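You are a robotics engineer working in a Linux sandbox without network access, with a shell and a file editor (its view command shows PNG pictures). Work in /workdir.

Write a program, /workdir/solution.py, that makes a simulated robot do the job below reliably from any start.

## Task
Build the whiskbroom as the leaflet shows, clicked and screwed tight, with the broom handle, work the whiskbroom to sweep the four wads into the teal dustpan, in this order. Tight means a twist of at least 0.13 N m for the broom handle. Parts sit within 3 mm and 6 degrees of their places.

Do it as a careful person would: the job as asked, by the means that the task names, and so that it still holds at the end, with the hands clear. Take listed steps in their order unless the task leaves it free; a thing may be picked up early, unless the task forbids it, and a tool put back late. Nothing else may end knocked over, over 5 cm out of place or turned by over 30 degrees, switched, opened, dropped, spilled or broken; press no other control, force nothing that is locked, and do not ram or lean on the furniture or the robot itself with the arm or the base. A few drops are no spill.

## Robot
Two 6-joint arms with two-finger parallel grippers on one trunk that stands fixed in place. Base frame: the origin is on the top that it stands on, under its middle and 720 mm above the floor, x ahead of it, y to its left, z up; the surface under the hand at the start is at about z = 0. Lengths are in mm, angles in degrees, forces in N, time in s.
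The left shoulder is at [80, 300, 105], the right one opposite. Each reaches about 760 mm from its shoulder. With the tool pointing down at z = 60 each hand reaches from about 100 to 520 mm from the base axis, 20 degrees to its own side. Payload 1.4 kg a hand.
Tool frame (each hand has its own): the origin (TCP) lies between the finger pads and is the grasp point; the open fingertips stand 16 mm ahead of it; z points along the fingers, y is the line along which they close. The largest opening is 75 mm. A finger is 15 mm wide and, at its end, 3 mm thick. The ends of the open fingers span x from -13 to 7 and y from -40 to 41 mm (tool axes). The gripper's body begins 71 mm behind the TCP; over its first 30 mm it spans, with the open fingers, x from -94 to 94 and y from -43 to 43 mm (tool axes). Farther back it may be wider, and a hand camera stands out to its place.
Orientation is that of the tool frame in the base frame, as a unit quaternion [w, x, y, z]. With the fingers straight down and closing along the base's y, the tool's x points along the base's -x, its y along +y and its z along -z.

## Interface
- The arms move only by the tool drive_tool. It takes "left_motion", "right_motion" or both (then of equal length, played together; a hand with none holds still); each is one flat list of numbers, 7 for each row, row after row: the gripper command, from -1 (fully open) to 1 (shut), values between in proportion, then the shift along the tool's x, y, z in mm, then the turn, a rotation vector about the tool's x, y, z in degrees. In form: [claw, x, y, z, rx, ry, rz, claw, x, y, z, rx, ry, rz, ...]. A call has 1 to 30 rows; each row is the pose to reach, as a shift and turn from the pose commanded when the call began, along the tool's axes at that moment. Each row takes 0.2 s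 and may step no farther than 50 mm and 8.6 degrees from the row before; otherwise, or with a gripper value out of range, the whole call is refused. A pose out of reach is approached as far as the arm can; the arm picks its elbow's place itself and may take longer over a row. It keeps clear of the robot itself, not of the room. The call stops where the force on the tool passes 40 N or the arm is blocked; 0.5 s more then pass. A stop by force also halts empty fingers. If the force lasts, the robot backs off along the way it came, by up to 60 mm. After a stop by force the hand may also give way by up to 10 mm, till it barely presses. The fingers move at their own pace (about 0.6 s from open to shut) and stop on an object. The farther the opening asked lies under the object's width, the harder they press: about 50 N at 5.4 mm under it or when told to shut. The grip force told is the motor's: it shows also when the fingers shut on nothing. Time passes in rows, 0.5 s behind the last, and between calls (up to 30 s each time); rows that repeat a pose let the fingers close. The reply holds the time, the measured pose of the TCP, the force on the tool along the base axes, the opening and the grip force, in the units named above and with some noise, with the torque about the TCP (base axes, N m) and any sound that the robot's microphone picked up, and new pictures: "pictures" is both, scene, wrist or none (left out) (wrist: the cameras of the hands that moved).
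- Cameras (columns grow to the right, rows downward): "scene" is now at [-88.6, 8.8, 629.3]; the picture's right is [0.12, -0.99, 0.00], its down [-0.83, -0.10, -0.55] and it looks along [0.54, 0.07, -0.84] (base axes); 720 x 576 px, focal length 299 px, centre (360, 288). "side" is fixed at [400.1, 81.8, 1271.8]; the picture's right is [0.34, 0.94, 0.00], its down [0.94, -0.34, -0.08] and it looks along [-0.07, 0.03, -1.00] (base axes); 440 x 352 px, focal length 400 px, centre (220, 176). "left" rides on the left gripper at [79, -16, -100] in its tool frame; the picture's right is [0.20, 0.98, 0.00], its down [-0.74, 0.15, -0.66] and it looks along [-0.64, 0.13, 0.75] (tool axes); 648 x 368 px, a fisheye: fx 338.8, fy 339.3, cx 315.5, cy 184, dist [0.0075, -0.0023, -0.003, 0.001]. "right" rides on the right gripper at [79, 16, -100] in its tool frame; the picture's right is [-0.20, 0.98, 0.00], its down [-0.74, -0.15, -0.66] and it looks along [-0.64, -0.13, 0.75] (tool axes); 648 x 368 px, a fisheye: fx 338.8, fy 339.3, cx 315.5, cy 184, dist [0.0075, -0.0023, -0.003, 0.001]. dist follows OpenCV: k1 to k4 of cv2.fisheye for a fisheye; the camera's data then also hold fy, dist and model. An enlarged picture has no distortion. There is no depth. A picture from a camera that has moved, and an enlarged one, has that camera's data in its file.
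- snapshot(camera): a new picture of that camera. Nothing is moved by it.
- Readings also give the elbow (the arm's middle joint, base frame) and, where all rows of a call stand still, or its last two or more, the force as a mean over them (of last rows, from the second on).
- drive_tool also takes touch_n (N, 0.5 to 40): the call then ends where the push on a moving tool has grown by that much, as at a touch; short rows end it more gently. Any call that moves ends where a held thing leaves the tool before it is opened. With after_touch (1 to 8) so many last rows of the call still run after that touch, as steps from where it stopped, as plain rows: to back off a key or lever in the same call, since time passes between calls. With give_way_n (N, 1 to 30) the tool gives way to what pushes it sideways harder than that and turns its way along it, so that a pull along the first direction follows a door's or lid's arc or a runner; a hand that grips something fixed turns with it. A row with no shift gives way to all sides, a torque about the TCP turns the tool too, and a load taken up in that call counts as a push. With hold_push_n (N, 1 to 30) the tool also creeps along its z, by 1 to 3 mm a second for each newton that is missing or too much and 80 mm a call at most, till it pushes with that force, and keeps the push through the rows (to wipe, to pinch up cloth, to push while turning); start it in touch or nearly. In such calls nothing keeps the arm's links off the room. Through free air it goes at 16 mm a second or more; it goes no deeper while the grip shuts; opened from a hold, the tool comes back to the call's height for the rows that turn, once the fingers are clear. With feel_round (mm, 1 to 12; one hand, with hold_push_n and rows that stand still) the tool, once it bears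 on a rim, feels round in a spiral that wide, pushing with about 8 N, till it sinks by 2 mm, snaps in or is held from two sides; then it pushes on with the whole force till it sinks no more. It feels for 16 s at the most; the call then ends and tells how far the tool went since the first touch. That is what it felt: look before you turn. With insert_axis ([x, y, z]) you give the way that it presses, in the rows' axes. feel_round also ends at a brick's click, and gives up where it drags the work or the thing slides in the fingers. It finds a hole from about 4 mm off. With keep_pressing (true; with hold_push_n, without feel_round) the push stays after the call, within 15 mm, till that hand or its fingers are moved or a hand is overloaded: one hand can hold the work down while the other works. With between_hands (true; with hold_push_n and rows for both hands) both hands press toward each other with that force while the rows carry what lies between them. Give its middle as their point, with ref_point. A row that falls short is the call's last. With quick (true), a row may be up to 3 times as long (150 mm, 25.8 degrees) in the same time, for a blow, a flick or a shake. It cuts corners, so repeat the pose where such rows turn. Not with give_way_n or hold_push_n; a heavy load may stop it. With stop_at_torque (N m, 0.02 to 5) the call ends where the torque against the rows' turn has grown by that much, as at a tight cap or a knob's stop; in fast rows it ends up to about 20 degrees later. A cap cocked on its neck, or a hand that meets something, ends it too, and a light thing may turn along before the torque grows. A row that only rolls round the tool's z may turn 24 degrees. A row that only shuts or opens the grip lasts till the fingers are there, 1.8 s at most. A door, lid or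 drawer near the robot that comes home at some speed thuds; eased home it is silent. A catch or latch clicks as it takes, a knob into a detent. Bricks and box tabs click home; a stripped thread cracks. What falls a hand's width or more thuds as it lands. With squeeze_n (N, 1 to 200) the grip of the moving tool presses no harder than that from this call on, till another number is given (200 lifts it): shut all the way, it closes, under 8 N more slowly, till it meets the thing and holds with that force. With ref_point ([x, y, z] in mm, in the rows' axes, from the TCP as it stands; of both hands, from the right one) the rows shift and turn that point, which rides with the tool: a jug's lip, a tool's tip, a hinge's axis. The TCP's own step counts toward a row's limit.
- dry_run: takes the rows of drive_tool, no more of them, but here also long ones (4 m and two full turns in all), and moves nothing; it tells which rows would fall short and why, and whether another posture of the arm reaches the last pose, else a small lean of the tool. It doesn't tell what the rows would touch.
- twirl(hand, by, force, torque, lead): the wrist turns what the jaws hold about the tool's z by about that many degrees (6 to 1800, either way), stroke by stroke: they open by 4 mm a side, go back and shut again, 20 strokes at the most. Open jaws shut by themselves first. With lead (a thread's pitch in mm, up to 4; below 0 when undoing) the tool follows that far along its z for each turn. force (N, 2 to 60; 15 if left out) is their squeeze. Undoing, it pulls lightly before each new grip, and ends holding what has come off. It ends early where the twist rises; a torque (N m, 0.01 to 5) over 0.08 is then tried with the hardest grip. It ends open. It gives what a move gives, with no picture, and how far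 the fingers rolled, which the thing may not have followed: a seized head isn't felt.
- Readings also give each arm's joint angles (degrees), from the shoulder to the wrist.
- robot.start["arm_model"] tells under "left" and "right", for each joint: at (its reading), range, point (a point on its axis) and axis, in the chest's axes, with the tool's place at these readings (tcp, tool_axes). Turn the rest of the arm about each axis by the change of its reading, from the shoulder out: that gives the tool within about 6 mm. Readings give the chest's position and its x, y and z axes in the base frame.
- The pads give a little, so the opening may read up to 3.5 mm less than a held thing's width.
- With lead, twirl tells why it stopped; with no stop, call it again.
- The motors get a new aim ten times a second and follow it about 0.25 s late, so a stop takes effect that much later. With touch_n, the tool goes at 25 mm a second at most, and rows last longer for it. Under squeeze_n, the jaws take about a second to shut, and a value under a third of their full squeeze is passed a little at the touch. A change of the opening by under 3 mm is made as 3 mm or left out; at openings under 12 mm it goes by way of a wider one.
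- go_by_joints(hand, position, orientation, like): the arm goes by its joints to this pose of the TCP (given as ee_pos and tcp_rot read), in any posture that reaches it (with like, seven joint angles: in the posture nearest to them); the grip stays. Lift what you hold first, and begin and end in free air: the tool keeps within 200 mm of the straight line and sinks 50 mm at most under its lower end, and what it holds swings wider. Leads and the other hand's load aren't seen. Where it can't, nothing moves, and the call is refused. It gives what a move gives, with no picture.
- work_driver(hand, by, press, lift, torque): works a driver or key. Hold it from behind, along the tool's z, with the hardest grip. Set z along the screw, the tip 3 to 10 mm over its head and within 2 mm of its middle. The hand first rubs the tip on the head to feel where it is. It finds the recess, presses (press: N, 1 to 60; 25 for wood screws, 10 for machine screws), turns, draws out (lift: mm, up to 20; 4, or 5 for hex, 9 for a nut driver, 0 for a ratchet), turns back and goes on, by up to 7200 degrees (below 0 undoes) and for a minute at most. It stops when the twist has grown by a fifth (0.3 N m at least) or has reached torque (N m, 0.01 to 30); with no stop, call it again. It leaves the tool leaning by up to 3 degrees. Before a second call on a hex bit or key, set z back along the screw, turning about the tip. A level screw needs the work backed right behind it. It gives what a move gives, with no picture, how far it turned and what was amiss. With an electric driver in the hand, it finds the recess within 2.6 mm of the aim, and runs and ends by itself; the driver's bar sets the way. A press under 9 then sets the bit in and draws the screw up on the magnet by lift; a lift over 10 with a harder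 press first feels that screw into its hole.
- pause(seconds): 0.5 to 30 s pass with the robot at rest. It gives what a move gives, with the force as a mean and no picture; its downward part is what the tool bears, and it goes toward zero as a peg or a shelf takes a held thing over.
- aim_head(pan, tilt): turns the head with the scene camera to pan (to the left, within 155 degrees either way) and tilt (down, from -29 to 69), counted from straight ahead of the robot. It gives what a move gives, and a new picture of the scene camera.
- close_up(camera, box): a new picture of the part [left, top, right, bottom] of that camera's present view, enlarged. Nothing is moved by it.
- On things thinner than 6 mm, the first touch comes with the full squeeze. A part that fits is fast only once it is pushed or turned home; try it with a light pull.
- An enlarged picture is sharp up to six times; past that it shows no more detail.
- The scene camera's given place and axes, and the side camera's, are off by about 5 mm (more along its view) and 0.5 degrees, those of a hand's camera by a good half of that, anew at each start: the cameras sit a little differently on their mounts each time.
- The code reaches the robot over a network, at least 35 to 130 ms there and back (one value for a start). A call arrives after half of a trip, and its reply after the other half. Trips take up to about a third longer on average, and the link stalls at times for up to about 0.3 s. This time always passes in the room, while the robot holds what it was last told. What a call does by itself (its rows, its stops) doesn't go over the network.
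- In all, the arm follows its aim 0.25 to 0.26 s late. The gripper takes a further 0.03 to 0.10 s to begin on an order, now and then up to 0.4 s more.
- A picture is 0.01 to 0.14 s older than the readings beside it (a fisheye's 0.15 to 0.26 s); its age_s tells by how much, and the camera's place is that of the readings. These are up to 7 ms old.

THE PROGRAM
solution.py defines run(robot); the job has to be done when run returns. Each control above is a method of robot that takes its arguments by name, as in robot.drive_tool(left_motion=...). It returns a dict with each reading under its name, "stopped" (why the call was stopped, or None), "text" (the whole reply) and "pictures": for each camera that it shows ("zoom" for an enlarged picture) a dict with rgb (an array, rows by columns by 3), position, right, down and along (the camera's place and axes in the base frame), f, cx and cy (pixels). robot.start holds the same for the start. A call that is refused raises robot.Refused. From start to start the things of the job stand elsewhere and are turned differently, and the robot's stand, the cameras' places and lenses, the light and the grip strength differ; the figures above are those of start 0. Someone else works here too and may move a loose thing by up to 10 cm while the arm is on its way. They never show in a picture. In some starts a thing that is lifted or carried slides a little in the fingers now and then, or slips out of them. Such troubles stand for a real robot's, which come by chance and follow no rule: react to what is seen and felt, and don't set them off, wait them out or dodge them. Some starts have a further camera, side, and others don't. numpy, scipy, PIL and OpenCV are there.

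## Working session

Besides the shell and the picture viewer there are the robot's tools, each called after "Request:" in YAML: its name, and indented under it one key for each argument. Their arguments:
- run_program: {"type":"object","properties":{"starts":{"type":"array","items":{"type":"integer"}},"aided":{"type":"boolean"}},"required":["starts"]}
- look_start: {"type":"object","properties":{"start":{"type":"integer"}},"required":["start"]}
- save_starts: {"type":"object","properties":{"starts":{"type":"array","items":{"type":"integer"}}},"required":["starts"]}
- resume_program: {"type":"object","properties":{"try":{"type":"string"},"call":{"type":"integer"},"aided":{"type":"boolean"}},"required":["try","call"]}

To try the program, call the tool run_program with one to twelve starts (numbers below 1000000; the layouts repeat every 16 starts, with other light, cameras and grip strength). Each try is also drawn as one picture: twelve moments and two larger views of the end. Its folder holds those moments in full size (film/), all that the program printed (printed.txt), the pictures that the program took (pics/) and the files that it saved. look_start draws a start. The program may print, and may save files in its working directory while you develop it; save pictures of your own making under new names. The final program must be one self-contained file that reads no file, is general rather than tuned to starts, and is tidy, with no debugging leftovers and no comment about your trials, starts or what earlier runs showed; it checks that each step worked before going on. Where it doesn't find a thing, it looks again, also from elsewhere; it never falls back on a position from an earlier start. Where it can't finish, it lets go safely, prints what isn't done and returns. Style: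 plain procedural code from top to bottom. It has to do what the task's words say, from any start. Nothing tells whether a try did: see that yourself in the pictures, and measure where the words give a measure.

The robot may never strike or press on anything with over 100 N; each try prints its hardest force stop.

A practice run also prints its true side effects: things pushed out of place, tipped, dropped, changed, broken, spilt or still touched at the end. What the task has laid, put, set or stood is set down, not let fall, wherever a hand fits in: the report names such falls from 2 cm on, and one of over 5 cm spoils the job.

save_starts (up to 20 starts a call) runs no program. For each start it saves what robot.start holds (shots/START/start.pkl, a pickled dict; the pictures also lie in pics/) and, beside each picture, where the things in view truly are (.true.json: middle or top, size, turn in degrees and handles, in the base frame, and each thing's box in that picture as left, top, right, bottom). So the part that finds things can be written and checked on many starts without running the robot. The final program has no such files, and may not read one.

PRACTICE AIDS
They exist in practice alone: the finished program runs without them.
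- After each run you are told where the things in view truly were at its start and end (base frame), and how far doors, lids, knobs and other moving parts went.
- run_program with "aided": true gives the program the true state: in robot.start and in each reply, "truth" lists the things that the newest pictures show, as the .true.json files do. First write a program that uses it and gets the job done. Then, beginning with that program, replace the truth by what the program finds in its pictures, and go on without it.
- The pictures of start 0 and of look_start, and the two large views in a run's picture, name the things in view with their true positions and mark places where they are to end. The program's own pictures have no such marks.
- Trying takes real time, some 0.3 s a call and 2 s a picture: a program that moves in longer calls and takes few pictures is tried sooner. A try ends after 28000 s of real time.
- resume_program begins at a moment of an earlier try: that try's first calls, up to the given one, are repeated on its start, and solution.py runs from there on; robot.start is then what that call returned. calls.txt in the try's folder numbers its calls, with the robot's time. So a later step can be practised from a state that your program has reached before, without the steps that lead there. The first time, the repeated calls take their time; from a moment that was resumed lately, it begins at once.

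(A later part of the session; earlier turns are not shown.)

```bash
cd /workdir; cat src/00*.py src/10_math.py src/20_arm.py
```

```text
"""Build the whiskbroom in its jig and sweep the wads into the dustpan.

Lengths are in mm and angles in degrees. A pose is a 4 x 4 matrix. All places are
kept in the kit's frame: its origin is on the table under the middle of the jig,
x points away from the robot, y along the bristle bar to the left, and z up.
Each arm learns where it truly is in that frame from its own camera's pictures.
"""
import math

import cv2
import numpy as np
from scipy.optimize import least_squares, minimize
from scipy.spatial import ConvexHull
from scipy.spatial.distance import cdist


class Trouble(Exception):
    """A step could not be done; the message says which."""


# ---------------------------------------------------------------- poses

UP = np.array([0.0, 0.0, 1.0])


def unit(v):
    v = np.asarray(v, float)
    return v / np.maximum(np.linalg.norm(v, axis=-1, keepdims=True), 1e-12)


def length(v):
    return float(np.linalg.norm(v))


def wrap(angle, period=360.0):
    return (angle + period / 2) % period - period / 2


def heading(v):
    return math.degrees(math.atan2(v[1], v[0]))


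def angle_between(a, b):
    return math.degrees(math.acos(np.clip(unit(a) @ unit(b), -1, 1)))


def shift(x, y=None, z=None):
    pose = np.eye(4)
    pose[:3, 3] = x if y is None else (x, y, z)
    return pose


def turn(vector):
    pose = np.eye(4)
    pose[:3, :3] = cv2.Rodrigues(np.radians(np.asarray(vector, float)))[0]
    return pose


def turn_x(angle):
    return turn([angle, 0, 0])


def turn_y(angle):
    return turn([0, angle, 0])


def turn_z(angle):
    return turn([0, 0, angle])


def turn_vector(pose):
    """The rotation vector of a pose."""
    r = pose[:3, :3]
    v = np.array([r[2, 1] - r[1, 2], r[0, 2] - r[2, 0], r[1, 0] - r[0, 1]]) / 2
    sine, cosine = length(v), (np.trace(r) - 1) / 2
    if cosine < -0.99:
        return np.degrees(cv2.Rodrigues(np.ascontiguousarray(r))[0].ravel())
    return unit(v) * math.degrees(math.atan2(sine, cosine))


def inverse(pose):
    back = np.eye(4)
    back[:3, :3] = pose[:3, :3].T
    back[:3, 3] = -pose[:3, :3].T @ pose[:3, 3]
    return back


def carry(pose, points):
    return np.asarray(points, float) @ pose[:3, :3].T + pose[:3, 3]


def nudged(pose, change):
    """The pose shifted and turned about its own origin, along the outer axes."""
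    new = pose.copy()
    new[:3, :3] = turn(change[3:6])[:3, :3] @ pose[:3, :3]
    new[:3, 3] += change[:3]
    return new


def change_between(a, b):
    """The change that nudges pose a to pose b."""
    return np.r_[b[:3, 3] - a[:3, 3], turn_vector(b[:3, :3] @ a[:3, :3].T)]


def frame(origin, z, x):
    """The pose with this origin and z axis whose x axis is nearest to x."""
    pose = shift(origin)
    pose[:3, 2] = unit(z)
    pose[:3, 1] = unit(np.cross(z, x))
    pose[:3, 0] = np.cross(pose[:3, 1], pose[:3, 2])
    return pose


def leaning(point, toward, lean):
    """A tool pose with level jaws that leans from straight down toward a heading.

    With a lean above zero the camera is on the lower side.
    """
    return shift(point) @ turn_z(toward) @ turn_y(180 - lean)


# ---------------------------------------------------------------- arm model

SIDE = {"left": 1, "right": -1}
OTHER = {"left": "right", "right": "left"}
JOINT_RANGE = np.array([[-148, 173], [-88, 118], [24, 175], [-88, 88], [2, 178], [-118, 118.0]])
WRIST_TO_TOOL = np.array([44, 0, 166.2])
LINK_MASS = (0, 1.47, 0.98, 0.47, 0.4, 0.7)
JOINT_LEVER = np.array([8, 8, 7, 5, 4, 2.5])
FRICTION_LAG = np.array([0.2, 0.3, 0.35, 0.55, 0.55, 0.65])
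STIFFNESS = np.radians([80, 80, 80, 40, 10, 10])
PARKED = np.array([-10, 0, 75, 60, 90, 0.0])

# An arm's calibration: base pose, joint offsets, camera mount, sag per N m, play.
BASE, OFFSET, MOUNT, SAG, PLAY = (slice(6 * i, 6 * i + 6) for i in range(5))
CALIBRATION_GUESS = np.r_[[0] * 18, 0, 0.04, 0.03, 0.27, 0.65, 0, -0.1, -0.05, -0.02, -0.03, -0.03, -0.1]
CALIBRATION_DOUBT = np.r_[45, 40, 6, 0.7, 1, 5, 0.01, 0.7, 1, 4, 3, 4, 4, 2.5, 4, 0.25, 0.25, 0.25,
                          0.001, 0.02, 0.04, 0.1, 0.2, 0.001, [0.04] * 6]

arms = {}
world = {}


def links(hand, joints):
    """The poses of the six links and of the tool by the drawing, in the base frame."""
    s = SIDE[hand]
    steps = (shift(60, 300 * s, 104.9) @ turn_z(-s * joints[0]),
             shift(20, 0, 0) @ turn_y(joints[1]),
             shift(0, 0, 264) @ turn_y(joints[2]),
             shift(-60, 0, 245) @ turn_y(joints[3]),
             shift(0, 0, 74) @ turn_x(-s * (joints[4] - 90)),
             turn_z(-s * joints[5]),
             shift(WRIST_TO_TOOL))
    poses = [steps[0]]
    for step in steps[1:]:
        poses.append(poses[-1] @ step)
    return poses


def drawn_joints(hand, pose):
    """The joint angles for a tool pose, or an array of poses, in the base frame."""
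    s = SIDE[hand]
    r = pose[..., :3, :3]
    x, y, z = np.moveaxis(pose[..., :3, 3] - r @ WRIST_TO_TOOL - (60, 300 * s, 104.9), -1, 0)
    swing = np.arctan2(y, x)
    aside = [np.cos(swing) * r[..., 1, i] - np.sin(swing) * r[..., 0, i] for i in range(3)]
    pitch = np.arctan2(np.cos(swing) * r[..., 0, 2] + np.sin(swing) * r[..., 1, 2], r[..., 2, 2]) % (2 * np.pi)
    out, high = np.hypot(x, y) - 20 - 74 * np.sin(pitch), z - 74 * np.cos(pitch)
    forearm = math.hypot(60, 245)
    bend = np.arccos(np.clip((out ** 2 + high ** 2 - 264 ** 2 - forearm ** 2) / (2 * 264 * forearm), -1, 1))
    shoulder = np.arctan2(out, high) - np.arctan2(forearm * np.sin(bend), 264 + forearm * np.cos(bend))
    elbow = bend + math.atan2(60, 245)
    return np.degrees(np.stack([-s * swing, shoulder, elbow, pitch - shoulder - elbow,
                                np.pi / 2 + s * np.arcsin(np.clip(aside[2], -1, 1)),
                                -s * np.arctan2(aside[0], aside[1])], -1))


def joint_axes(hand, poses):
    s = SIDE[hand]
    return np.array([-s * poses[0][:3, 2], poses[1][:3, 1], poses[2][:3, 1], poses[3][:3, 1],
                     -s * poses[4][:3, 0], -s * poses[5][:3, 2]])


def weight_torques(hand, joints):
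    """The torque of the arm's own weight on each joint, in N m."""
    poses = links(hand, joints)
    at = np.array([pose[:3, 3] for pose in poses[:6]])
    centres = np.array([at[0], (at[1] + at[2]) / 2, (at[2] + at[3]) / 2, 0.3 * at[3] + 0.7 * at[4],
                        carry(poses[5], [0, 0, 10]), carry(poses[5], [5, 0, 90])])
    levers = np.array([LINK_MASS[i:] @ (centres[i:] - at[i]) for i in range(6)])
    return (joint_axes(hand, poses) * np.cross(levers, -9.81 * UP)).sum(1) / 1000


def base_pose(calibration):
    return nudged(np.eye(4), calibration[BASE])


def true_links(hand, joints):
    """Where the links and the tool truly are when the joints read like this."""
    c = arms[hand]["calibration"]
    base = base_pose(c)
    return [base @ pose for pose in links(hand, joints + c[OFFSET] + c[SAG] * weight_torques(hand, joints))]


def lead_for(hand, joints, point, force, torque=(0, 0, 0)):
    """How far each joint's aim must lead for the tool to bear with a force at a point and with a torque."""
    poses = true_links(hand, joints)
    levers = (point - np.array([pose[:3, 3] for pose in poses[:6]])) / 1000
    torques = (joint_axes(hand, poses) * (np.cross(levers, force) + torque)).sum(1)
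    return torques * (1 / STIFFNESS + arms[hand]["calibration"][SAG])


def tool_at(hand, joints):
    return true_links(hand, joints)[-1]


def rough_joints(hand, poses):
    """The joint readings for tool poses if the arm did not sag."""
    c = arms[hand]["calibration"]
    return drawn_joints(hand, inverse(base_pose(c)) @ poses) - c[OFFSET]


def joints_for(hand, pose, spare=1.5):
    """The joint readings that truly bring the tool to a pose, or None if it is out of reach."""
    joints = rough_joints(hand, pose)
    if joint_room(joints) < spare - 1:
        return None
    joints = joints - arms[hand]["calibration"][SAG] * weight_torques(hand, joints)
    return joints if joint_room(joints) >= spare else None


def joint_room(joints):
    """How far the nearest joint is from its end stop; a nearly stretched elbow counts as one."""
    return np.minimum(joints - JOINT_RANGE[:, 0], JOINT_RANGE[:, 1] - joints).min(-1)


def read_pose(hand):
    """The tool's pose in the base frame as the motors tell it."""
    reading = world["reading"]
    w, *v = unit(reading[hand + "_tcp_rot"])
    return shift(reading[hand + "_ee_pos"]) @ turn(unit(v) * 2 * math.degrees(math.atan2(length(v), w)))


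def read_joints(hand):
    return drawn_joints(hand, read_pose(hand))


def arm_state(hand):
    """The joint readings, the weight on each joint and the side from which each is pulled."""
    joints = read_joints(hand)
    return joints, weight_torques(hand, joints), np.tanh((arms[hand]["aim"] - joints) / 0.2)


def tool_in_state(hand, state, c):
    joints, torques, pull = state
    return base_pose(c) @ links(hand, joints + c[OFFSET] + c[SAG] * torques + c[PLAY] * pull)[-1]


def camera_mount(hand, c):
    return nudged(arms[hand]["mount"], c[MOUNT])


def tool_now(hand):
    return tool_in_state(hand, arm_state(hand), arms[hand]["calibration"])


def opening(hand):
    return world["reading"][hand + "_width"]


def recalibrate(hand):
    """Fit the arm's calibration to all camera poses that were measured on the kit."""
    arm = arms[hand]

    def misfit(c):
        mount = camera_mount(hand, c)
        rows = [(c - CALIBRATION_GUESS) / CALIBRATION_DOUBT]
        for state, camera, weight in arm["fixes"]:
            row = weight @ change_between(camera, tool_in_state(hand, state, c) @ mount)
            rows.append(row / (1 + row @ row / 20) ** 0.25)
        if "mount seen" in arm:
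            rows.append(arm["mount seen"][1] @ change_between(arm["mount seen"][0], mount))
        return np.concatenate(rows)

    fit = least_squares(misfit, arm["calibration"], x_scale=np.minimum(CALIBRATION_DOUBT, 3), max_nfev=8)
    arm["calibration"], arm["doubt"] = fit.x, np.linalg.inv(fit.jac.T @ fit.jac)


def expected_camera(hand, state):
    """Where the calibration puts the hand's camera, and the covariance of that pose."""
    c = arms[hand]["calibration"]
    cameras = [tool_in_state(hand, state, c + d) @ camera_mount(hand, c + d)
               for d in np.vstack([np.zeros(len(c)), 0.001 * np.eye(len(c))])]
    slopes = np.array([change_between(cameras[0], camera) for camera in cameras[1:]]).T / 0.001
    return cameras[0], slopes @ arms[hand]["doubt"] @ slopes.T

cat: 'src/00*.py': No such file or directory
```

```bash
cd /workdir; cat src/30_shapes.py src/40_see.py
```

```text
# ---------------------------------------------------------------- shapes
# A solid is a convex body: its corners, its planes and its edges with the two faces at each.


def solid(corners):
    corners = np.asarray(corners, float)
    hull = ConvexHull(corners)
    edges, faces = [], []
    for i, triangle in enumerate(hull.simplices):
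        for k, j in enumerate(hull.neighbors[i]):
            if j > i and hull.equations[i, :3] @ hull.equations[j, :3] < 0.9999:
                edges.append(corners[np.delete(triangle, k)])
                faces.append(hull.equations[[i, j], :3])
    return {"corners": corners[hull.vertices], "planes": np.unique(hull.equations.round(5), axis=0),
            "edges": np.array(edges), "faces": np.array(faces)}


def block(xs, ys, zs):
    return solid([(x, y, z) for x in xs for y in ys for z in zs])


def box(half_x, half_y, z0, z1, x=0.0, y=0.0):
    return block((x - half_x, x + half_x), (y - half_y, y + half_y), (z0, z1))


def circle(radius, z, sides=24):
    a = np.arange(sides) * 2 * np.pi / sides
    return np.c_[radius * np.cos(a), radius * np.sin(a), np.full(sides, z)]


def drum(*rings, sides=24):
    """A round solid through rings given as (radius, z)."""
    return solid(np.vstack([circle(radius, z, sides) for radius, z in rings]))


def outline(points):
    """The edges of a closed polygon."""
    points = np.asarray(points, float)
    return np.stack([points, np.roll(points, -1, 0)], 1)


def rectangle(half_x, half_y, z, x=0.0, y=0.0):
    return outline([(x + a * half_x, y + b * half_y, z) for a, b in ((-1, -1), (1, -1), (1, 1), (-1, 1))])


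def placed_planes(shape, pose):
    """The planes of each solid of a shape that stands at a pose."""
    out = []
    for body in shape:
        normals = body["planes"][:, :3] @ pose[:3, :3].T
        out.append(np.c_[normals, body["planes"][:, 3] - normals @ pose[:3, 3]])
    return out


def ray_span(planes, origin, rays):
    """How far along each ray it enters and leaves a solid."""
    slope = rays @ planes[:, :3].T
    slope[np.abs(slope) < 1e-9] = 1e-9
    t = -(planes[:, :3] @ origin + planes[:, 3]) / slope
    return np.where(slope < 0, t, -1e9).max(1), np.where(slope > 0, t, 1e9).min(1)


def hidden(solids, eye, points, depth=0.7):
    """Which points lie behind one of the solids as seen from the eye."""
    far = np.linalg.norm(points - eye, axis=1)
    rays = (points - eye) / far[:, None]
    out = np.zeros(len(points), bool)
    for planes in solids:
        enter, leave = ray_span(planes, eye, rays)
        out |= np.minimum(leave, far) - np.maximum(enter, 0) > depth
    return out


def gaps(solids, points):
    """About how far each point is from the nearest of the solids; below zero inside one."""
    firsts = np.cumsum([0] + [len(planes) for planes in solids[:-1]])
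    planes = np.vstack(solids)
    return np.maximum.reduceat(points @ planes[:, :3].T + planes[:, 3], firsts, axis=1).min(1)


def finger_shape(width, side, pad=0.0):
    """One finger in the tool's frame: a plate that is given by x, thickness and z of its corners."""
    pieces = (((6.5, 3, 15.5), (-6.5, 3, 15.5), (-55, 18, -38), (-55, 25, -69), (9.5, 25, -69), (8, 14, -30)),
              ((-55, 18, -38), (-94, 24, -51), (-94, 25, -69), (-55, 25, -69)))
    return [solid([(x + math.copysign(pad, x), side * (width / 2 + y), z + pad)
                   for x, thick, z in piece for y in (-pad, thick + pad)]) for piece in pieces]


def gripper_shape(width, pad=1.5):
    return [block((-96, 9), (-46, 46), (-200, -60))] + finger_shape(width, 1, pad) + finger_shape(width, -1, pad)


# The kit.
MAT_TOP = 9.3
BAR_TOP = 101.0
HOLDER_TOP = 41.3
SLOTS = [25.5 * (i - 2.5) for i in range(6)]
HOLDERS = [(x, y) for x in (-150, -40) for y in (155, 215, 275)]
MAT = box(119.8, 299.6, 0, MAT_TOP, x=-90.1)
POSTS = [box(24, 9, MAT_TOP, 97, y=y) for y in (-89, 89)]
HOLDER_BLOCKS = [box(12, 16.8, MAT_TOP, HOLDER_TOP, x, y) for x, y in HOLDERS]
BAR = [box(15, 88, 89, BAR_TOP)]
BAR_LINES = np.vstack([rectangle(15, 88, BAR_TOP)] + [rectangle(5.9, 10.85, BAR_TOP, y=y) for y in SLOTS])
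GRID_LINES = np.array([[(-30.4 + 50 * i, -295, MAT_TOP), (-30.4 + 50 * i, 295, MAT_TOP)] for i in range(-3, 2)]
                      + [[(-205, 29.6 + 50 * i, MAT_TOP), (25, 29.6 + 50 * i, MAT_TOP)] for i in range(-6, 6)])
MAT_LINES = rectangle(119.8, 299.6, MAT_TOP, x=-90.1)
HANDLE_PEG = (-95, -190, MAT_TOP)
SPARE_PEG = box(8, 8, MAT_TOP, 21, -95, -265)
LEAFLET = [solid([(x, y, z) for x, z in ((-2, 0), (188, 267), (195, 0), (195, 267)) for y in (-213, 213)])]

# The parts, each with its origin in the middle of its underside as it stands in the broom.
TUFT = [solid(np.vstack([box(6, 12, 1, 2)["corners"], box(5.3, 10.3, 70, 70.7)["corners"]])), box(5.8, 10.7, 70.7, 84.3),
        solid(np.vstack([box(9, 12.2, 84.3, 95.5)["corners"], box(7.5, 10.7, 96, 97)["corners"]]))]
SHOULDER = [solid([(x, side * y, z) for x in (-15, 15) for side in (-1, 1)
                   for y, z in ((83, 0), (83, 16), (69, 26.5), (16, 47.7))]),
            drum((12, 47.7), (12, 53.2)), drum((5, 53.2), (5, 74.8), (3.8, 76), sides=12)]
COLLAR = [drum((14.5, 0), (14.5, 12))]
HANDLE = [drum((10.5, 0), (10.5, 58)), drum((8.5, 58), (8.5, 113.7), (7.25, 115))]
SLEEVE = [drum((12.6, 0), (12.6, 47))]
RING = shift(0, 0, 19) @ turn_y(90)
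CAP = [drum((12.5, 0), (12.5, 11.5), (10.5, 13.5)),
       solid(carry(RING, drum((6.8, -1.75), (7.75, 0), (6.8, 1.75), sides=16)["corners"]))]


def holes(radius, *heights):
    return np.vstack([outline(circle(radius, z, 16)) for z in heights])


def part(shape, colours, lines=np.zeros((0, 2, 3)), lying=()):
    """What a thing looks like: its solids with their colours, further lines on it, and how it may rest."""
    corners = np.vstack([body["corners"] for body in shape])
    centre = (corners.min(0) + corners.max(0)) / 2
    rests = [tip @ shift(-centre) for tip in [np.eye(4), *lying]]
    return {"shape": shape, "colours": colours, "lines": lines, "centre": centre,
            "radius": np.linalg.norm(corners - centre, axis=1).max(),
            "rests": [shift(0, 0, -carry(rest, corners)[:, 2].min()) @ rest for rest in rests]}


TUFTS = [f"tuft {i + 1}" for i in range(6)]
PARTS = {"bar": part(BAR, ["orange"], BAR_LINES[4:]),
         "shoulder": part(SHOULDER, ["orange"] * 3, rectangle(10.7, 78, 0), [turn_y(90)]),
         "collar": part(COLLAR, ["teal"], holes(5.8, 0, 12), [turn_y(90)]),
         "handle": part(HANDLE, ["white"] * 2, lying=[turn_y(91)]),
         "sleeve": part(SLEEVE, ["black"], holes(9.1, 0, 47), [turn_y(90)]),
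         "cap": part(CAP, ["teal"] * 2, holes(9.1, 0),
                     [turn_y(tip) @ turn_z(spin) for tip in (90, 124) for spin in (0, 45, 90, 135)]),
         **{name: part(TUFT, ["brown", "black", "black"], lying=[turn_y(88), turn_x(90)]) for name in TUFTS}}


# ---------------------------------------------------------------- pictures

# Spaces that the arms keep out of until they have been looked at.
UNSEEN = ("parts' space", "leaflet's space", "dustpan's space")


def call(control, **arguments):
    """Use one of the robot's controls and keep its readings."""
    reply = getattr(world["robot"], control)(**arguments)
    if "left_ee_pos" in reply:
        world["reading"] = reply
    return reply


def take_picture(hand, target=None, radius=0.0):
    """An enlarged picture by a hand's camera of a ball round the target, or a wide one."""
    arm = arms[hand]
    state = arm_state(hand)
    tool = tool_in_state(hand, state, arm["calibration"])
    camera = tool @ camera_mount(hand, arm["calibration"])
    window = [60, 0, 570, 200]
    if target is not None:
        lens = world["robot"].start["pictures"][hand]
        seen = carry(inverse(camera), target)
        off_axis = math.atan2(length(seen[:2]), seen[2])
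        u, v = unit(seen[:2]) * off_axis * lens["f"] + (lens["cx"], lens["cy"])
        height, width = lens["rgb"].shape[:2]
        half = np.clip(math.atan2(radius, length(seen)) * lens["f"] + max(0, 8 - v), 40, 300)
        u, v = np.clip(u, half, width - half), np.clip(v, 8, height - 8)
        tall = min(half, v, height - v)
        window = [int(round(x)) for x in (u - half, v - tall, u + half, v + tall)]
    shot = call("close_up", camera=hand, box=window)["pictures"]["zoom"]
    view = {"hand": hand, "state": state, "camera": camera, "opening": opening(hand), "rgb": shot["rgb"],
            "f": shot["f"], "centre": np.array([shot["cx"], shot["cy"]]),
            "size": np.array(shot["rgb"].shape[1::-1])}
    view["log"] = np.log(cv2.GaussianBlur(shot["rgb"].astype(np.float32), (0, 0), 0.8) + 20)
    view["hands"] = {}
    for side in SIDE:
        view["hands"][side] = placed_planes(gripper_shape(opening(side)), tool_now(side))
        if "held" in arms[side]:
            name, in_tool = arms[side]["held"]
            view["hands"][name] = placed_planes(PARTS[name]["shape"], tool_now(side) @ in_tool)
    return view


def project(view, points, camera=None):
    seen = carry(inverse(view["camera"] if camera is None else camera), points)
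    return seen[..., :2] / np.maximum(seen[..., 2:], 1e-3) * view["f"] + view["centre"]


def rays_through(view, pixels):
    return unit(np.c_[(pixels - view["centre"]) / view["f"], np.ones(len(pixels))] @ view["camera"][:3, :3].T)


def in_picture(view, pixels, border=0):
    return ((pixels > border) & (pixels < view["size"] - border)).all(-1)


def sample(image, pixels):
    """The image's values at pixels given in an array of any shape."""
    flat = pixels.reshape(-1, 2) - 0.5
    grid = np.zeros((len(flat) // 1000 + 1, 1000, 2), np.float32)
    grid.reshape(-1, 2)[:len(flat)] = flat
    values = cv2.remap(image, grid[..., 0], grid[..., 1], cv2.INTER_LINEAR, borderMode=cv2.BORDER_REPLICATE)
    return values.reshape((-1,) + image.shape[2:])[:len(flat)].reshape(pixels.shape[:-1] + image.shape[2:])


def own_gripper(view):
    """The solids of the gripper that carries the view's camera."""
    mount = camera_mount(view["hand"], arms[view["hand"]]["calibration"])
    return placed_planes(gripper_shape(view["opening"]), view["camera"] @ inverse(mount))


def edge_profiles(view, lines, screens, reach, thin):
    """How strong an edge, or a thin bright line, is up to reach pixels to both sides of lines in space.

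    Gives the points on the lines that can be seen, their pixels, the directions across the
    lines, the steps along these directions and the strength at each step.
    """
    eye = view["camera"][:3, 3]
    spans = lines[:, 1] - lines[:, 0]
    in_pixels = (np.linalg.norm(np.cross(spans, unit(lines.mean(1) - eye)), axis=1) * view["f"]
                 / np.linalg.norm(lines.mean(1) - eye, axis=1))
    counts = np.clip(in_pixels / 14, 1, 80).astype(int)
    which = np.repeat(np.arange(len(lines)), counts)
    part = np.concatenate([(np.arange(n) + 0.5) / n for n in counts])
    points = lines[which, 0] + spans[which] * part[:, None]
    pixels = project(view, points)
    keep = in_picture(view, pixels, 8) & (in_pixels[which] > 1.5)
    keep[keep] = ~hidden(screens, eye, points[keep])
    which, points, pixels = which[keep], points[keep], pixels[keep]
    along = unit(project(view, points + 0.5 * unit(spans[which])) - pixels)
    across = along[:, ::-1] * (1, -1)
    wide = 1 + int(thin and view["f"] > 600) + int(thin and view["f"] > 1200)
    steps = np.arange(-reach - 3 * wide, reach + 3.01 * wide, 0.5)
    strip = along * np.minimum(7, 0.35 * in_pixels[which])[:, None]
    profile = sample(view["log"], pixels[:, None, None] + across[:, None, None] * steps[:, None, None]
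                     + strip[:, None, None] * np.linspace(-1, 1, 9)[:, None]).mean(2)
    middle = np.arange(6 * wide, len(steps) - 6 * wide)
    if thin:
        grey = profile.mean(2)
        strength = grey[:, middle] - np.maximum(grey[:, middle - 5 * wide], grey[:, middle + 5 * wide])
    else:
        strength = np.linalg.norm(profile[:, middle + 2] - profile[:, middle - 2], axis=2)
    return points, pixels, across, steps[middle], strength


def find_edges(view, lines, screens, reach, thin=False, together=False):
    """Find the edges that belong to lines in space; together, they must agree on one shift in the picture.

    Gives for each find the point on its line, the pixel found and the direction of the
    search, and the number of places that were tried.
    """
    points, pixels, across, steps, strength = edge_profiles(view, lines, screens, reach, thin)
    rows = np.arange(len(points))
    favour = 1 - 0.4 * (steps / reach) ** 2
    if together and len(points):
        blur = max(1.0, reach / 12)
        votes = cv2.GaussianBlur(cv2.dilate(np.minimum(strength, 0.2), np.ones((1, int(2 * blur) | 1))), (0, 1), 2 * blur)
        shifts = np.mgrid[-1:1:41j, -1:1:41j].reshape(2, -1).T * reach
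        shifts = shifts[np.linalg.norm(shifts, axis=1) < reach - 0.5]
        totals = votes[rows, ((shifts @ across.T + reach) * 2).astype(int)].sum(1)
        moved = across @ shifts[(totals * (1 - 0.15 * (shifts ** 2).sum(1) / reach ** 2)).argmax()]
        favour = 1 - 0.6 * ((steps - moved[:, None]) / (3 * blur)) ** 2
    best = np.clip((strength * favour).argmax(1), 1, len(steps) - 2)
    before, peak, after = (strength[rows, best + i] for i in (-1, 0, 1))
    found = steps[best] + 0.5 * np.clip(0.5 * (before - after) / np.minimum(before - 2 * peak + after, -1e-9), -1, 1)
    good = (peak >= before) & (peak >= after) & ((0.012 < peak) & (peak < 0.15) if thin else peak > 0.06)
    return points[good], (pixels + across * found[:, None])[good], across[good], len(points)


def robust_fit(misfit, size, scale, prior):
    """Gauss-Newton from zero with Cauchy weights: the solution, its misfit and its information."""
    x = np.zeros(size)
    for _ in range(4):
        error, held = misfit(x), prior(x)
        slopes = np.array([(misfit(x + d) - error) / 0.01 for d in np.eye(size) * 0.01]).T
        stiff = np.array([(prior(x + d) - held) / 0.01 for d in np.eye(size) * 0.01]).T
        weighted = slopes.T / (1 + (error / scale) ** 2)
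        information = weighted @ slopes
        x = x - np.linalg.solve(information + stiff.T @ stiff, weighted @ error + stiff.T @ held)
    return x, misfit(x), information


# ---------------------------------------------------------------- finding the kit

def warmth(view):
    """How much redder than blue each pixel is than the grey gripper, and whether it is free of the gripper."""
    smooth = cv2.GaussianBlur(view["rgb"].astype(np.float32), (0, 0), 1.5) + 4
    warm = np.log(smooth[..., 0] / smooth[..., 2])
    pixels = np.mgrid[4:view["size"][0]:8, 4:view["size"][1]:8].T.astype(float)
    eye = view["camera"][:3, 3]
    covered = hidden(own_gripper(view), eye, eye + 400 * rays_through(view, pixels.reshape(-1, 2)))
    free = cv2.resize((~covered).reshape(pixels.shape[:2]).astype(np.float32), tuple(view["size"]))
    return np.dstack([warm - np.median(warm[free < 0.1]), free])


def colour_costs(view, changes):
    """How badly the colours of the kit and the table fit the picture if its camera is nudged in these ways."""
    bodies = ([(MAT, 0.0), (box(190, 400, -10, 0, x=-110), 0.65), (BAR[0], 1.1)]
              + [(body, 0.7) for body in POSTS + HOLDER_BLOCKS]
              + [(box(6, 10, HOLDER_TOP, 84, x, y), 0.9) for x, y in HOLDERS]
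              + [(box(9, 12, 84, 106, x, y), 0.0) for x, y in HOLDERS])
    if "warmth" not in view:
        view["warmth"] = warmth(view)
    eye, axes = view["camera"][:3, 3], view["camera"][:3, :3]
    rays = rays_through(view, np.mgrid[-60:view["size"][0] + 60:6, -60:view["size"][1] + 60:6].T.reshape(-1, 2))
    depth, which = np.full(len(rays), 800.0), np.full(len(rays), -1)
    for i, (body, _) in enumerate(bodies):
        enter, leave = ray_span(body["planes"], eye, rays)
        nearer = (enter < leave) & (enter > 0) & (enter < depth)
        depth[nearer], which[nearer] = enter[nearer], i
    keep = np.random.default_rng(0).random(len(rays)) < np.select([which > 1, which >= 0], [0.4, 0.1], 0)
    points, expected = (rays * depth[:, None])[keep], np.array([colour for _, colour in bodies])[which[keep]]
    costs = []
    for batch in np.array_split(changes, len(changes) // 200 + 1):
        seen = (points - batch[:, None, :3]) @ np.array([turn(change[3:])[:3, :3] @ axes for change in batch])
        pixels = seen[..., :2] / np.maximum(seen[..., 2:], 1) * view["f"] + view["centre"]
        values = sample(view["warmth"], pixels)
        weight = values[..., 1] * in_picture(view, pixels)
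        costs.append(((weight * np.minimum(np.abs(values[..., 0] - expected), 0.4)).sum(1) + 12) / (weight.sum(1) + 40))
    return np.concatenate(costs)


def rough_fix(view, doubt):
    """Bring the view's camera near its true pose by colours; doubt is the covariance of its error."""
    chance = np.random.default_rng(0)
    for count in (3000, 1000, 600, 400, 400, 400):
        changes = chance.multivariate_normal(np.zeros(6), doubt, count)
        best = changes[np.argsort(colour_costs(view, changes))[:24]]
        view["camera"] = nudged(view["camera"], best[:8].mean(0))
        doubt = 1.3 * np.cov(best.T) + 0.05 * doubt


def fine_fix(view, reaches, doubt):
    """Fit the view's camera pose to the lines of the mat and the bar.

    doubt is how far the pose may be off beforehand. Gives the share of the expected
    lines that were found, and the information that the picture holds about the pose.
    """
    expected = view["camera"]
    stiffness = 1 / np.repeat(doubt, 3)
    edges = MAT_LINES if world["bar covered"] else np.vstack([MAT_LINES, BAR_LINES])
    for reach in reaches:
        screens = all_solids(UNSEEN) + own_gripper(view)
        finds = [find_edges(view, GRID_LINES, screens, reach, thin=True), find_edges(view, edges, screens, reach)]
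        points, pixels, across = (np.vstack([find[i] for find in finds]) for i in range(3))
        if len(points) < 20:
            view["camera"] = expected
            return 0.0, None
        camera = view["camera"]
        change, error, information = robust_fit(
            lambda x: ((project(view, points, nudged(camera, x)) - pixels) * across).sum(1), 6, reach / 4,
            lambda x: stiffness * change_between(expected, nudged(camera, x)))
        view["camera"] = nudged(camera, change)
    return (np.abs(error) < reach / 3).sum() / (finds[0][3] + finds[1][3]), information


def fix_on_kit(view):
    """Calibrate the view's arm further by this picture; tells whether the kit was found in it."""
    hand = view["hand"]
    known = len(arms[hand]["fixes"])
    expected, doubt = expected_camera(hand, view["state"])
    view["camera"] = expected
    if max(np.diag(doubt) / np.repeat([2.5, 0.5], 3) ** 2) > 1:
        rough_fix(view, 1.5 * doubt)
    share, information = fine_fix(view, (12, 9, 6, 4, 3, 2) if known < 4 else (8, 5, 3, 2), (8, 2))
    if not known and share > 0.3:
        squares = np.array([(x, y, 0, 0, 0, 0) for x in (-50, 0, 50) for y in (-100, -50, 0, 50, 100)])
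        view["camera"] = nudged(view["camera"], squares[colour_costs(view, squares).argmin()])
        share, information = fine_fix(view, (6, 4, 3, 2), (8, 2))
    view["share"] = share
    if share > 0.5:
        spread = np.linalg.inv(information + 1e-4 * np.eye(6)) + np.diag(np.repeat([0.35, 0.08], 3) ** 2)
        surprise = change_between(expected, view["camera"])
        if surprise @ np.linalg.solve(doubt + spread, surprise) < 70:
            arms[hand]["fixes"].append((view["state"], view["camera"], np.linalg.cholesky(np.linalg.inv(spread)).T))
            recalibrate(hand)
            return True
    view["camera"] = expected
    return False
```

```bash
cd /workdir; cat src/45_parts.py src/60_start.py
```

```text
# ---------------------------------------------------------------- finding parts

# Bounds on the logarithms of red over green, green over blue and brightness, all against the grey mat.
COLOURS = {"teal": ((-3, -0.35, -2.5), (-0.28, 0.12, 1)),
           "orange": ((0.25, 0.49, -1.3), (0.52, 1.0, 0.8)),
           "brown": ((0.22, 0.42, -1.8), (0.6, 1.1, -0.15)),
           "black": ((-0.25, -0.25, -4), (0.3, 0.32, -0.72)),
           "white": ((-0.08, -0.09, 0.12), (0.15, 0.16, 2))}
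GROUND = ("table", "mat", "room", "leaflet")


def tones(view):
    if "tones" not in view:
        smooth = np.log(cv2.GaussianBlur(view["rgb"].astype(np.float32), (0, 0), 1.0) + 4) - arms[view["hand"]]["grey"]
        view["tones"] = (smooth @ np.array([[1, 0, 1 / 3], [-1, 1, 1 / 3], [0, -1, 1 / 3]])).astype(np.float32)
    return view["tones"]


def learn_grey(hand, views):
    """Note how the mat looks to the hand's camera."""
    points = np.mgrid[-200:20:10, -120:120:10, MAT_TOP:MAT_TOP + 1].reshape(3, -1).T
    samples = [np.zeros((0, 3))]
    for view in views:
        pixels = project(view, points)
        seen = in_picture(view, pixels) & ~hidden(all_solids(UNSEEN) + own_gripper(view), view["camera"][:3, 3], points)
        samples.append(sample(view["rgb"], pixels[seen]))
    arms[hand]["grey"] = np.log(np.median(np.vstack(samples), 0) + 4)


def likeness(view, colour, points):
    """From -1 to 1, how much the picture has this colour where it shows the points; 0 outside it."""
    pixels = project(view, points)
    low, high = COLOURS[colour]
    seen = sample(tones(view), pixels)
    return np.clip((np.minimum(seen - low, high - seen) / (0.05, 0.07, 0.2)).min(-1), -1, 1) * in_picture(view, pixels)


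def screens_in(view, but):
    """The solids of all things and of both hands, by name."""
    solids = {name: thing["planes"] for name, thing in world["things"].items() if name not in UNSEEN}
    return {name: planes for name, planes in {**solids, **view["hands"]}.items() if name not in but}


def evidence(view, name, colour, points):
    """How much the picture speaks for a part at the points, given that known things may be in the way."""
    values = likeness(view, colour, points)
    eye = view["camera"][:3, 3]
    beyond = eye + unit(points - eye) * (np.linalg.norm(points - eye, axis=1)[:, None] + 400)
    for other, planes in screens_in(view, GROUND + (name,)).items():
        alike = {colour, colour.replace("brown", "orange"), colour.replace("orange", "brown")} & set(
            PARTS[other]["colours"] if other in PARTS else ["black"] * (other in SIDE))
        doubtful = np.flatnonzero(values != 0 if alike else values < 0)
        values[doubtful[hidden(planes, eye, beyond[doubtful])]] = 0
    return values


def ground_level(points):
    """The height of the mat or the table under points."""
    return MAT_TOP * (np.asarray(points)[..., :2] @ MAT["planes"][:, :2].T + MAT["planes"][:, 3] <= 0).all(-1)


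def middle_of(name, pose):
    return carry(pose, PARTS[name]["centre"])


def likely_places(name, views, centre, radius):
    """A few places on the table or the mat round a centre where the pictures agree on the part's colour."""
    part = PARTS[name]
    grid = np.moveaxis(np.mgrid[-radius:radius:6, -radius:radius:6], 0, -1) + np.asarray(centre[:2], float)
    flat = grid.reshape(-1, 2)
    votes = np.zeros(len(flat))
    for height in {round(carry(rest, part["centre"])[2] / 8) * 8 for rest in part["rests"]}:
        points = np.c_[flat, ground_level(flat) + height]
        some = np.flatnonzero(sum(likeness(view, part["colours"][0], points) > 0 for view in views) >= min(2, len(views)))
        some = some[gaps(all_solids(UNSEEN + (name, "table", "mat")), points[some]) > 0]
        votes[some] = np.maximum(votes[some], sum(evidence(view, name, part["colours"][0], points[some]) for view in views))
    votes = cv2.GaussianBlur(votes.reshape(grid.shape[:2]), (0, 0), part["radius"] / 20).ravel()
    places = []
    least = max(0.2, votes.max() / 4)
    while len(places) < 4 and votes.max() > least:
        places.append(flat[votes.argmax()])
        votes[np.linalg.norm(flat - places[-1], axis=1) < max(20, part["radius"] / 2)] = 0
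    return places


def patches(name, views, centre):
    """Small pictures of the evidence for a part round a place, all to the same scale."""
    part = PARTS[name]
    out = []
    for view in views:
        eye = view["camera"][:3, 3]
        far = length(centre - eye)
        patch = {"camera": frame(eye, centre - eye, view["camera"][:3, 0]), "centre": np.array([40.0, 40.0]),
                 "f": 40 * far / (1.3 * part["radius"] + 10)}
        points = eye + far * rays_through(patch, np.mgrid[0:80, 0:80].T.reshape(-1, 2))
        maps = {colour: evidence(view, name, colour, points).reshape(80, 80) for colour in set(part["colours"])}
        patch["maps"] = np.array([np.zeros((80, 80))] + [maps[colour] for colour in part["colours"]])
        if max(values.max() for values in maps.values()) > 0:
            out.append(patch)
    return out


def silhouette(name, patch, pose):
    """Which of the part's solids, counted from 1, each pixel of a patch shows."""
    labels = np.zeros((80, 80), np.uint8)
    for i, body in enumerate(PARTS[name]["shape"]):
        corners = np.clip(project(patch, carry(pose, body["corners"])), -999, 999) * 16
        cv2.fillConvexPoly(labels, cv2.convexHull(corners.astype(np.int32)), i + 1, shift=4)
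    return labels


def colour_score(name, small, pose):
    return sum(np.take_along_axis(patch["maps"], silhouette(name, patch, pose)[None], 0).sum() for patch in small)


def colour_match(name, views, pose):
    """From 0 to 1, how well the part's outline at a pose matches the blots of its colour."""
    match, either = 0.0, 30.0
    for patch in patches(name, views, middle_of(name, pose)):
        labels = silhouette(name, patch, pose)
        inside = np.take_along_axis(patch["maps"], labels[None], 0)
        around = patch["maps"].max(0)[(cv2.dilate(labels, np.ones((9, 9))) > 0) & (labels == 0)]
        match, either = match + inside.clip(0).sum(), either + np.abs(inside).sum() + around.sum()
    return match / either


def climb(name, small, pose, axes):
    """Shift and turn a pose along some of the six axes for as long as the colours fit better."""
    part = PARTS[name]
    best = colour_score(name, small, pose)
    for step in (0.24, 0.12, 0.06, 0.03, 0.015):
        better = True
        while better:
            better = False
            for change in np.vstack([np.eye(6)[axes], -np.eye(6)[axes]]) * np.repeat([part["radius"], 80], 3) * step:
                trial = nudged(pose @ shift(part["centre"]), change) @ shift(-part["centre"])
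                score = colour_score(name, small, trial)
                if score > best + 0.5:
                    pose, best, better = trial, score, True
    return best, pose


def visible_lines(name, pose, eye):
    """The outline and the sharp edges that a part at a pose turns toward the eye."""
    eye = carry(inverse(pose), eye)
    lines = [PARTS[name]["lines"]]
    for body in PARTS[name]["shape"]:
        facing = ((eye - body["edges"][:, :1]) * body["faces"]).sum(2) > 0
        sharp = (body["faces"][:, 0] * body["faces"][:, 1]).sum(1) < 0.65
        lines.append(body["edges"][(facing[:, 0] != facing[:, 1]) | (facing[:, 0] & sharp)])
    return carry(pose, np.vstack(lines))


def fit_edges(views, poses, about, doubt, reach):
    """Move parts, given as poses by name, together until their edges lie on those in the pictures.

    doubt is how far they may be off along and round the axes of the pose about, and reach
    how far to search. Gives the motion and the share of the expected edges that were found.
    """
    def motion(change):
        return about @ nudged(np.eye(4), change) @ inverse(about)

    change = np.zeros(6)
    scales = [view["f"] / length(about[:3, 3] - view["camera"][:3, 3]) for view in views]
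    for span in (reach, reach / 2, 1.2, 0.7):
        moved = {name: motion(change) @ pose for name, pose in poses.items()}
        own = [planes for name, pose in moved.items() for planes in placed_planes(PARTS[name]["shape"], pose)]
        finds = []
        for view, scale in zip(views, scales):
            lines = np.vstack([visible_lines(name, pose, view["camera"][:3, 3]) for name, pose in moved.items()])
            screens = own + sum(screens_in(view, poses).values(), [])
            finds.append(find_edges(view, lines, screens, max(2.0, span * scale), together=span > 1.2))
        count = sum(len(find[0]) for find in finds)
        if count < 8:
            return np.eye(4), 0.0
        back, noise = inverse(motion(change)), 0.3 * math.sqrt(1 + count / 20)

        def misfit(x):
            return np.concatenate([((project(view, carry(motion(change + x) @ back, points)) - pixels) * across).sum(1)
                                   / scale / noise for view, scale, (points, pixels, across, _) in zip(views, scales, finds)])

        step, error, _ = robust_fit(misfit, 6, span / 2.5 / noise, lambda x: (change + x) / doubt)
        change = change + step
    return motion(change), (np.abs(error) * noise < 0.5).sum() / sum(find[3] for find in finds)


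def refit(name, views, pose, reach=3.0):
    """Fit a resting part to its edges; one that stands nearly upright is taken to stand straight."""
    centre = PARTS[name]["centre"]
    motion, share = fit_edges(views, {name: pose}, shift(carry(pose, centre)), np.array([9, 9, 4, 6, 6, 12.0]), reach)
    pose = motion @ pose
    if angle_between(pose[:3, 2], UP) < 80 / PARTS[name]["radius"]:
        pose = frame(carry(pose, centre), UP, pose[:3, 0]) @ shift(-centre)
        motion, share = fit_edges(views, {name: pose}, shift(carry(pose, centre)), np.array([3, 3, 2, 0.1, 0.1, 8]), 1.2)
        pose = motion @ pose
    return pose, share


def best_pose(name, views, place, level=None):
    """The pose of a part that rests near a place, however it is turned, and how well that fits from 0 to 1."""
    part = PARTS[name]
    foot = np.r_[place[:2], ground_level(place) if level is None else level]
    small = patches(name, views, carry(shift(foot) @ part["rests"][-1], part["centre"]))
    trials = []
    for rest in part["rests"]:
        seeds = [shift(foot) @ turn_z(yaw) @ rest for yaw in range(0, 360, 20)]
        seeds.sort(key=lambda seed: -colour_score(name, small, seed))
        trials += [climb(name, small, seed, [0, 1, 5]) for seed in seeds[:max(2, 8 // len(part["rests"]))]]
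    results = []
    for _, pose in sorted(trials, key=lambda trial: -trial[0])[:5]:
        for start in (pose, climb(name, small, pose, list(range(6)))[1]):
            fitted, share = refit(name, views, start)
            results.append((share + colour_score(name, small, fitted) / max(max(trial[0] for trial in trials), 1), share, fitted))
    _, share, pose = max(results, key=lambda result: result[0])
    return pose, (share + colour_match(name, views, pose)) / 2


def find_parts(names, views, centre, radius):
    """Note where the pictures show these parts; of parts with one colour, the best fits are taken first."""
    for name in names:
        world["things"].pop(name, None)
    for colour in COLOURS:
        results = []
        for name in [name for name in names if PARTS[name]["colours"][0] == colour]:
            tried = []
            for place in likely_places(name, views, centre, radius):
                if all(length(place - other) > PARTS[name]["radius"] for other in tried):
                    pose, fit = best_pose(name, views, place)
                    results.append((fit, name, pose))
                    tried += [middle_of(name, pose)[:2]] * int(fit > 0.6)
        taken = {}
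        for fit, name, pose in sorted(results, key=lambda result: -result[0]):
            if fit > 0.45 and name not in taken and all(length(middle_of(name, pose) - other) > 15 for other in taken.values()):
                taken[name] = middle_of(name, pose)
                put_part(name, pose)


def find_leaflet(views):
    """Find the leaflet, which leans back behind the jig, by its white margin against the table."""
    along = np.arange(-200, 201, 25)
    paper = [(0.72 * z, y, z) for z in (3, 15) for y in along] + [(0.72 * z, y, z) for z in (20, 35, 50) for y in (-205, 205)]
    beside = [(x, y, 0) for x in (-3, -18) for y in along] + [(0.72 * z, y, z) for z in (20, 35, 50) for y in (-216, 216)]
    signs = np.repeat([1, -1], [len(paper), len(beside)])
    chance = np.random.default_rng(0)
    mean, spread = np.array([100, -200, 0.0]), np.array([35, 50, 4.0])
    for count in (3000, 500, 300, 300):
        trials = mean + spread * chance.normal(size=(count, 3))
        points = np.array([carry(shift(x, y, 0) @ turn_z(yaw), paper + beside) for x, y, yaw in trials])
        scores = sum(likeness(view, "white", points).clip(0) @ signs for view in views)
        best = trials[np.argsort(-scores)[:12]]
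        mean, spread = best.mean(0), 1.5 * best.std(0) + (0.5, 2, 0.2)
    if scores.max() > 40:
        put_thing("leaflet", LEAFLET, shift(*mean[:2], 0) @ turn_z(mean[2]))
        del world["things"]["leaflet's space"]


# ---------------------------------------------------------------- getting ready


def begin(robot):
    """Set up what is known of the arms and the room before anything is seen."""
    world.clear()
    world.update({"robot": robot, "reading": robot.start, "things": {}, "margin": 12.0, "bar covered": False})
    for hand in SIDE:
        lens = robot.start["pictures"][hand]
        camera = shift(lens["position"])
        camera[:3, :3] = np.array([lens["right"], lens["down"], lens["along"]]).T
        left, _, right = np.linalg.svd(camera[:3, :3])
        camera[:3, :3] = left @ right
        calibration = CALIBRATION_GUESS.copy()
        calibration[:2] = -415, -30
        arms[hand] = {"calibration": calibration, "aim": read_joints(hand), "claw": -1.0, "fixes": [],
                      "doubt": np.diag(CALIBRATION_DOUBT ** 2), "first": read_joints(hand),
                      "mount": inverse(read_pose(hand)) @ camera, "load": np.zeros((0, 4))}
    put_thing("table", [block((-900, 900), (-900, 1200), (-50, 0))])
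    put_thing("mat", [MAT])
    put_thing("posts", POSTS + [SPARE_PEG])
    put_thing("parts' space", [block((-260, 130), (-410, -110), (0, 130))])
    put_thing("dustpan's space", [block((-220, 330), (320, 720), (0, 80))])
    put_part("bar", np.eye(4))
    put_thing("holders", HOLDER_BLOCKS)
    for name, (x, y) in zip(TUFTS, HOLDERS):
        put_part(name, shift(x, y, MAT_TOP))


# Joint angles from which each hand's camera sees the mat and the jig, well above everything.
SURVEY = {"left": [(40, -3, 87, 79, 92, 24), (51, 29, 53, 81, 99, 64), (12, -5, 109, 45, 42, 56),
                   (22, 16, 80, 81, 72, -34), (65, 3, 96, 75, 120, -103), (76, -47, 135, 46, 123, -98)],
          "right": [(53, 9, 79, 78, 93, 32), (44, 31, 48, 80, 95, 80), (-11, -13, 109, 72, 36, 2),
                    (28, 20, 74, 77, 36, -18), (73, 10, 93, 84, 125, -80), (55, -22, 110, 68, 102, -106)]}


def put_room(hand):
    """Note the fixed surroundings and the space behind the jig, which are known from the robot's foot."""
    base = base_pose(arms[hand]["calibration"])
    first = arms[hand]["first"]
    base[:3, 3] += tool_at(hand, first)[:3, 3] - carry(base, links(hand, first)[-1][:3, 3])
    put_thing("room", [block((700, 800), (-900, 1200), (0, 900)), block((-300, 800), (-600, -500), (0, 900)),
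                       box(30, 30, 0, 700), box(55, 55, 0, 40), block((495, 700), (100, 340), (0, 115))], base)
    put_thing("leaflet's space", [solid([(x, y, z) for x, z in ((450, 0), (620, 275), (700, 0), (700, 275))
                                         for y in (-480, 110)])], base)


def find_kit(hand):
    """Look at the kit from several sides until the arm knows where it stands."""
    views, missed = [], []
    for joints in SURVEY[hand]:
        travel(hand, np.array(joints, float))
        rest(hand)
        views.append(take_picture(hand))
        if not fix_on_kit(views[-1]):
            missed.append(views[-1])
    for view in missed:
        fix_on_kit(view)
    learn_grey(hand, [view for view in views if view["share"] > 0.5])
    return views


def rise():
    """Lift both hands out from among the things."""
    for hand in SIDE:
        play(hand, timed(hand, [arms[hand]["aim"], arms[hand]["aim"] - (0, 22, 0, 0, 0, 0)], 0.7))
```

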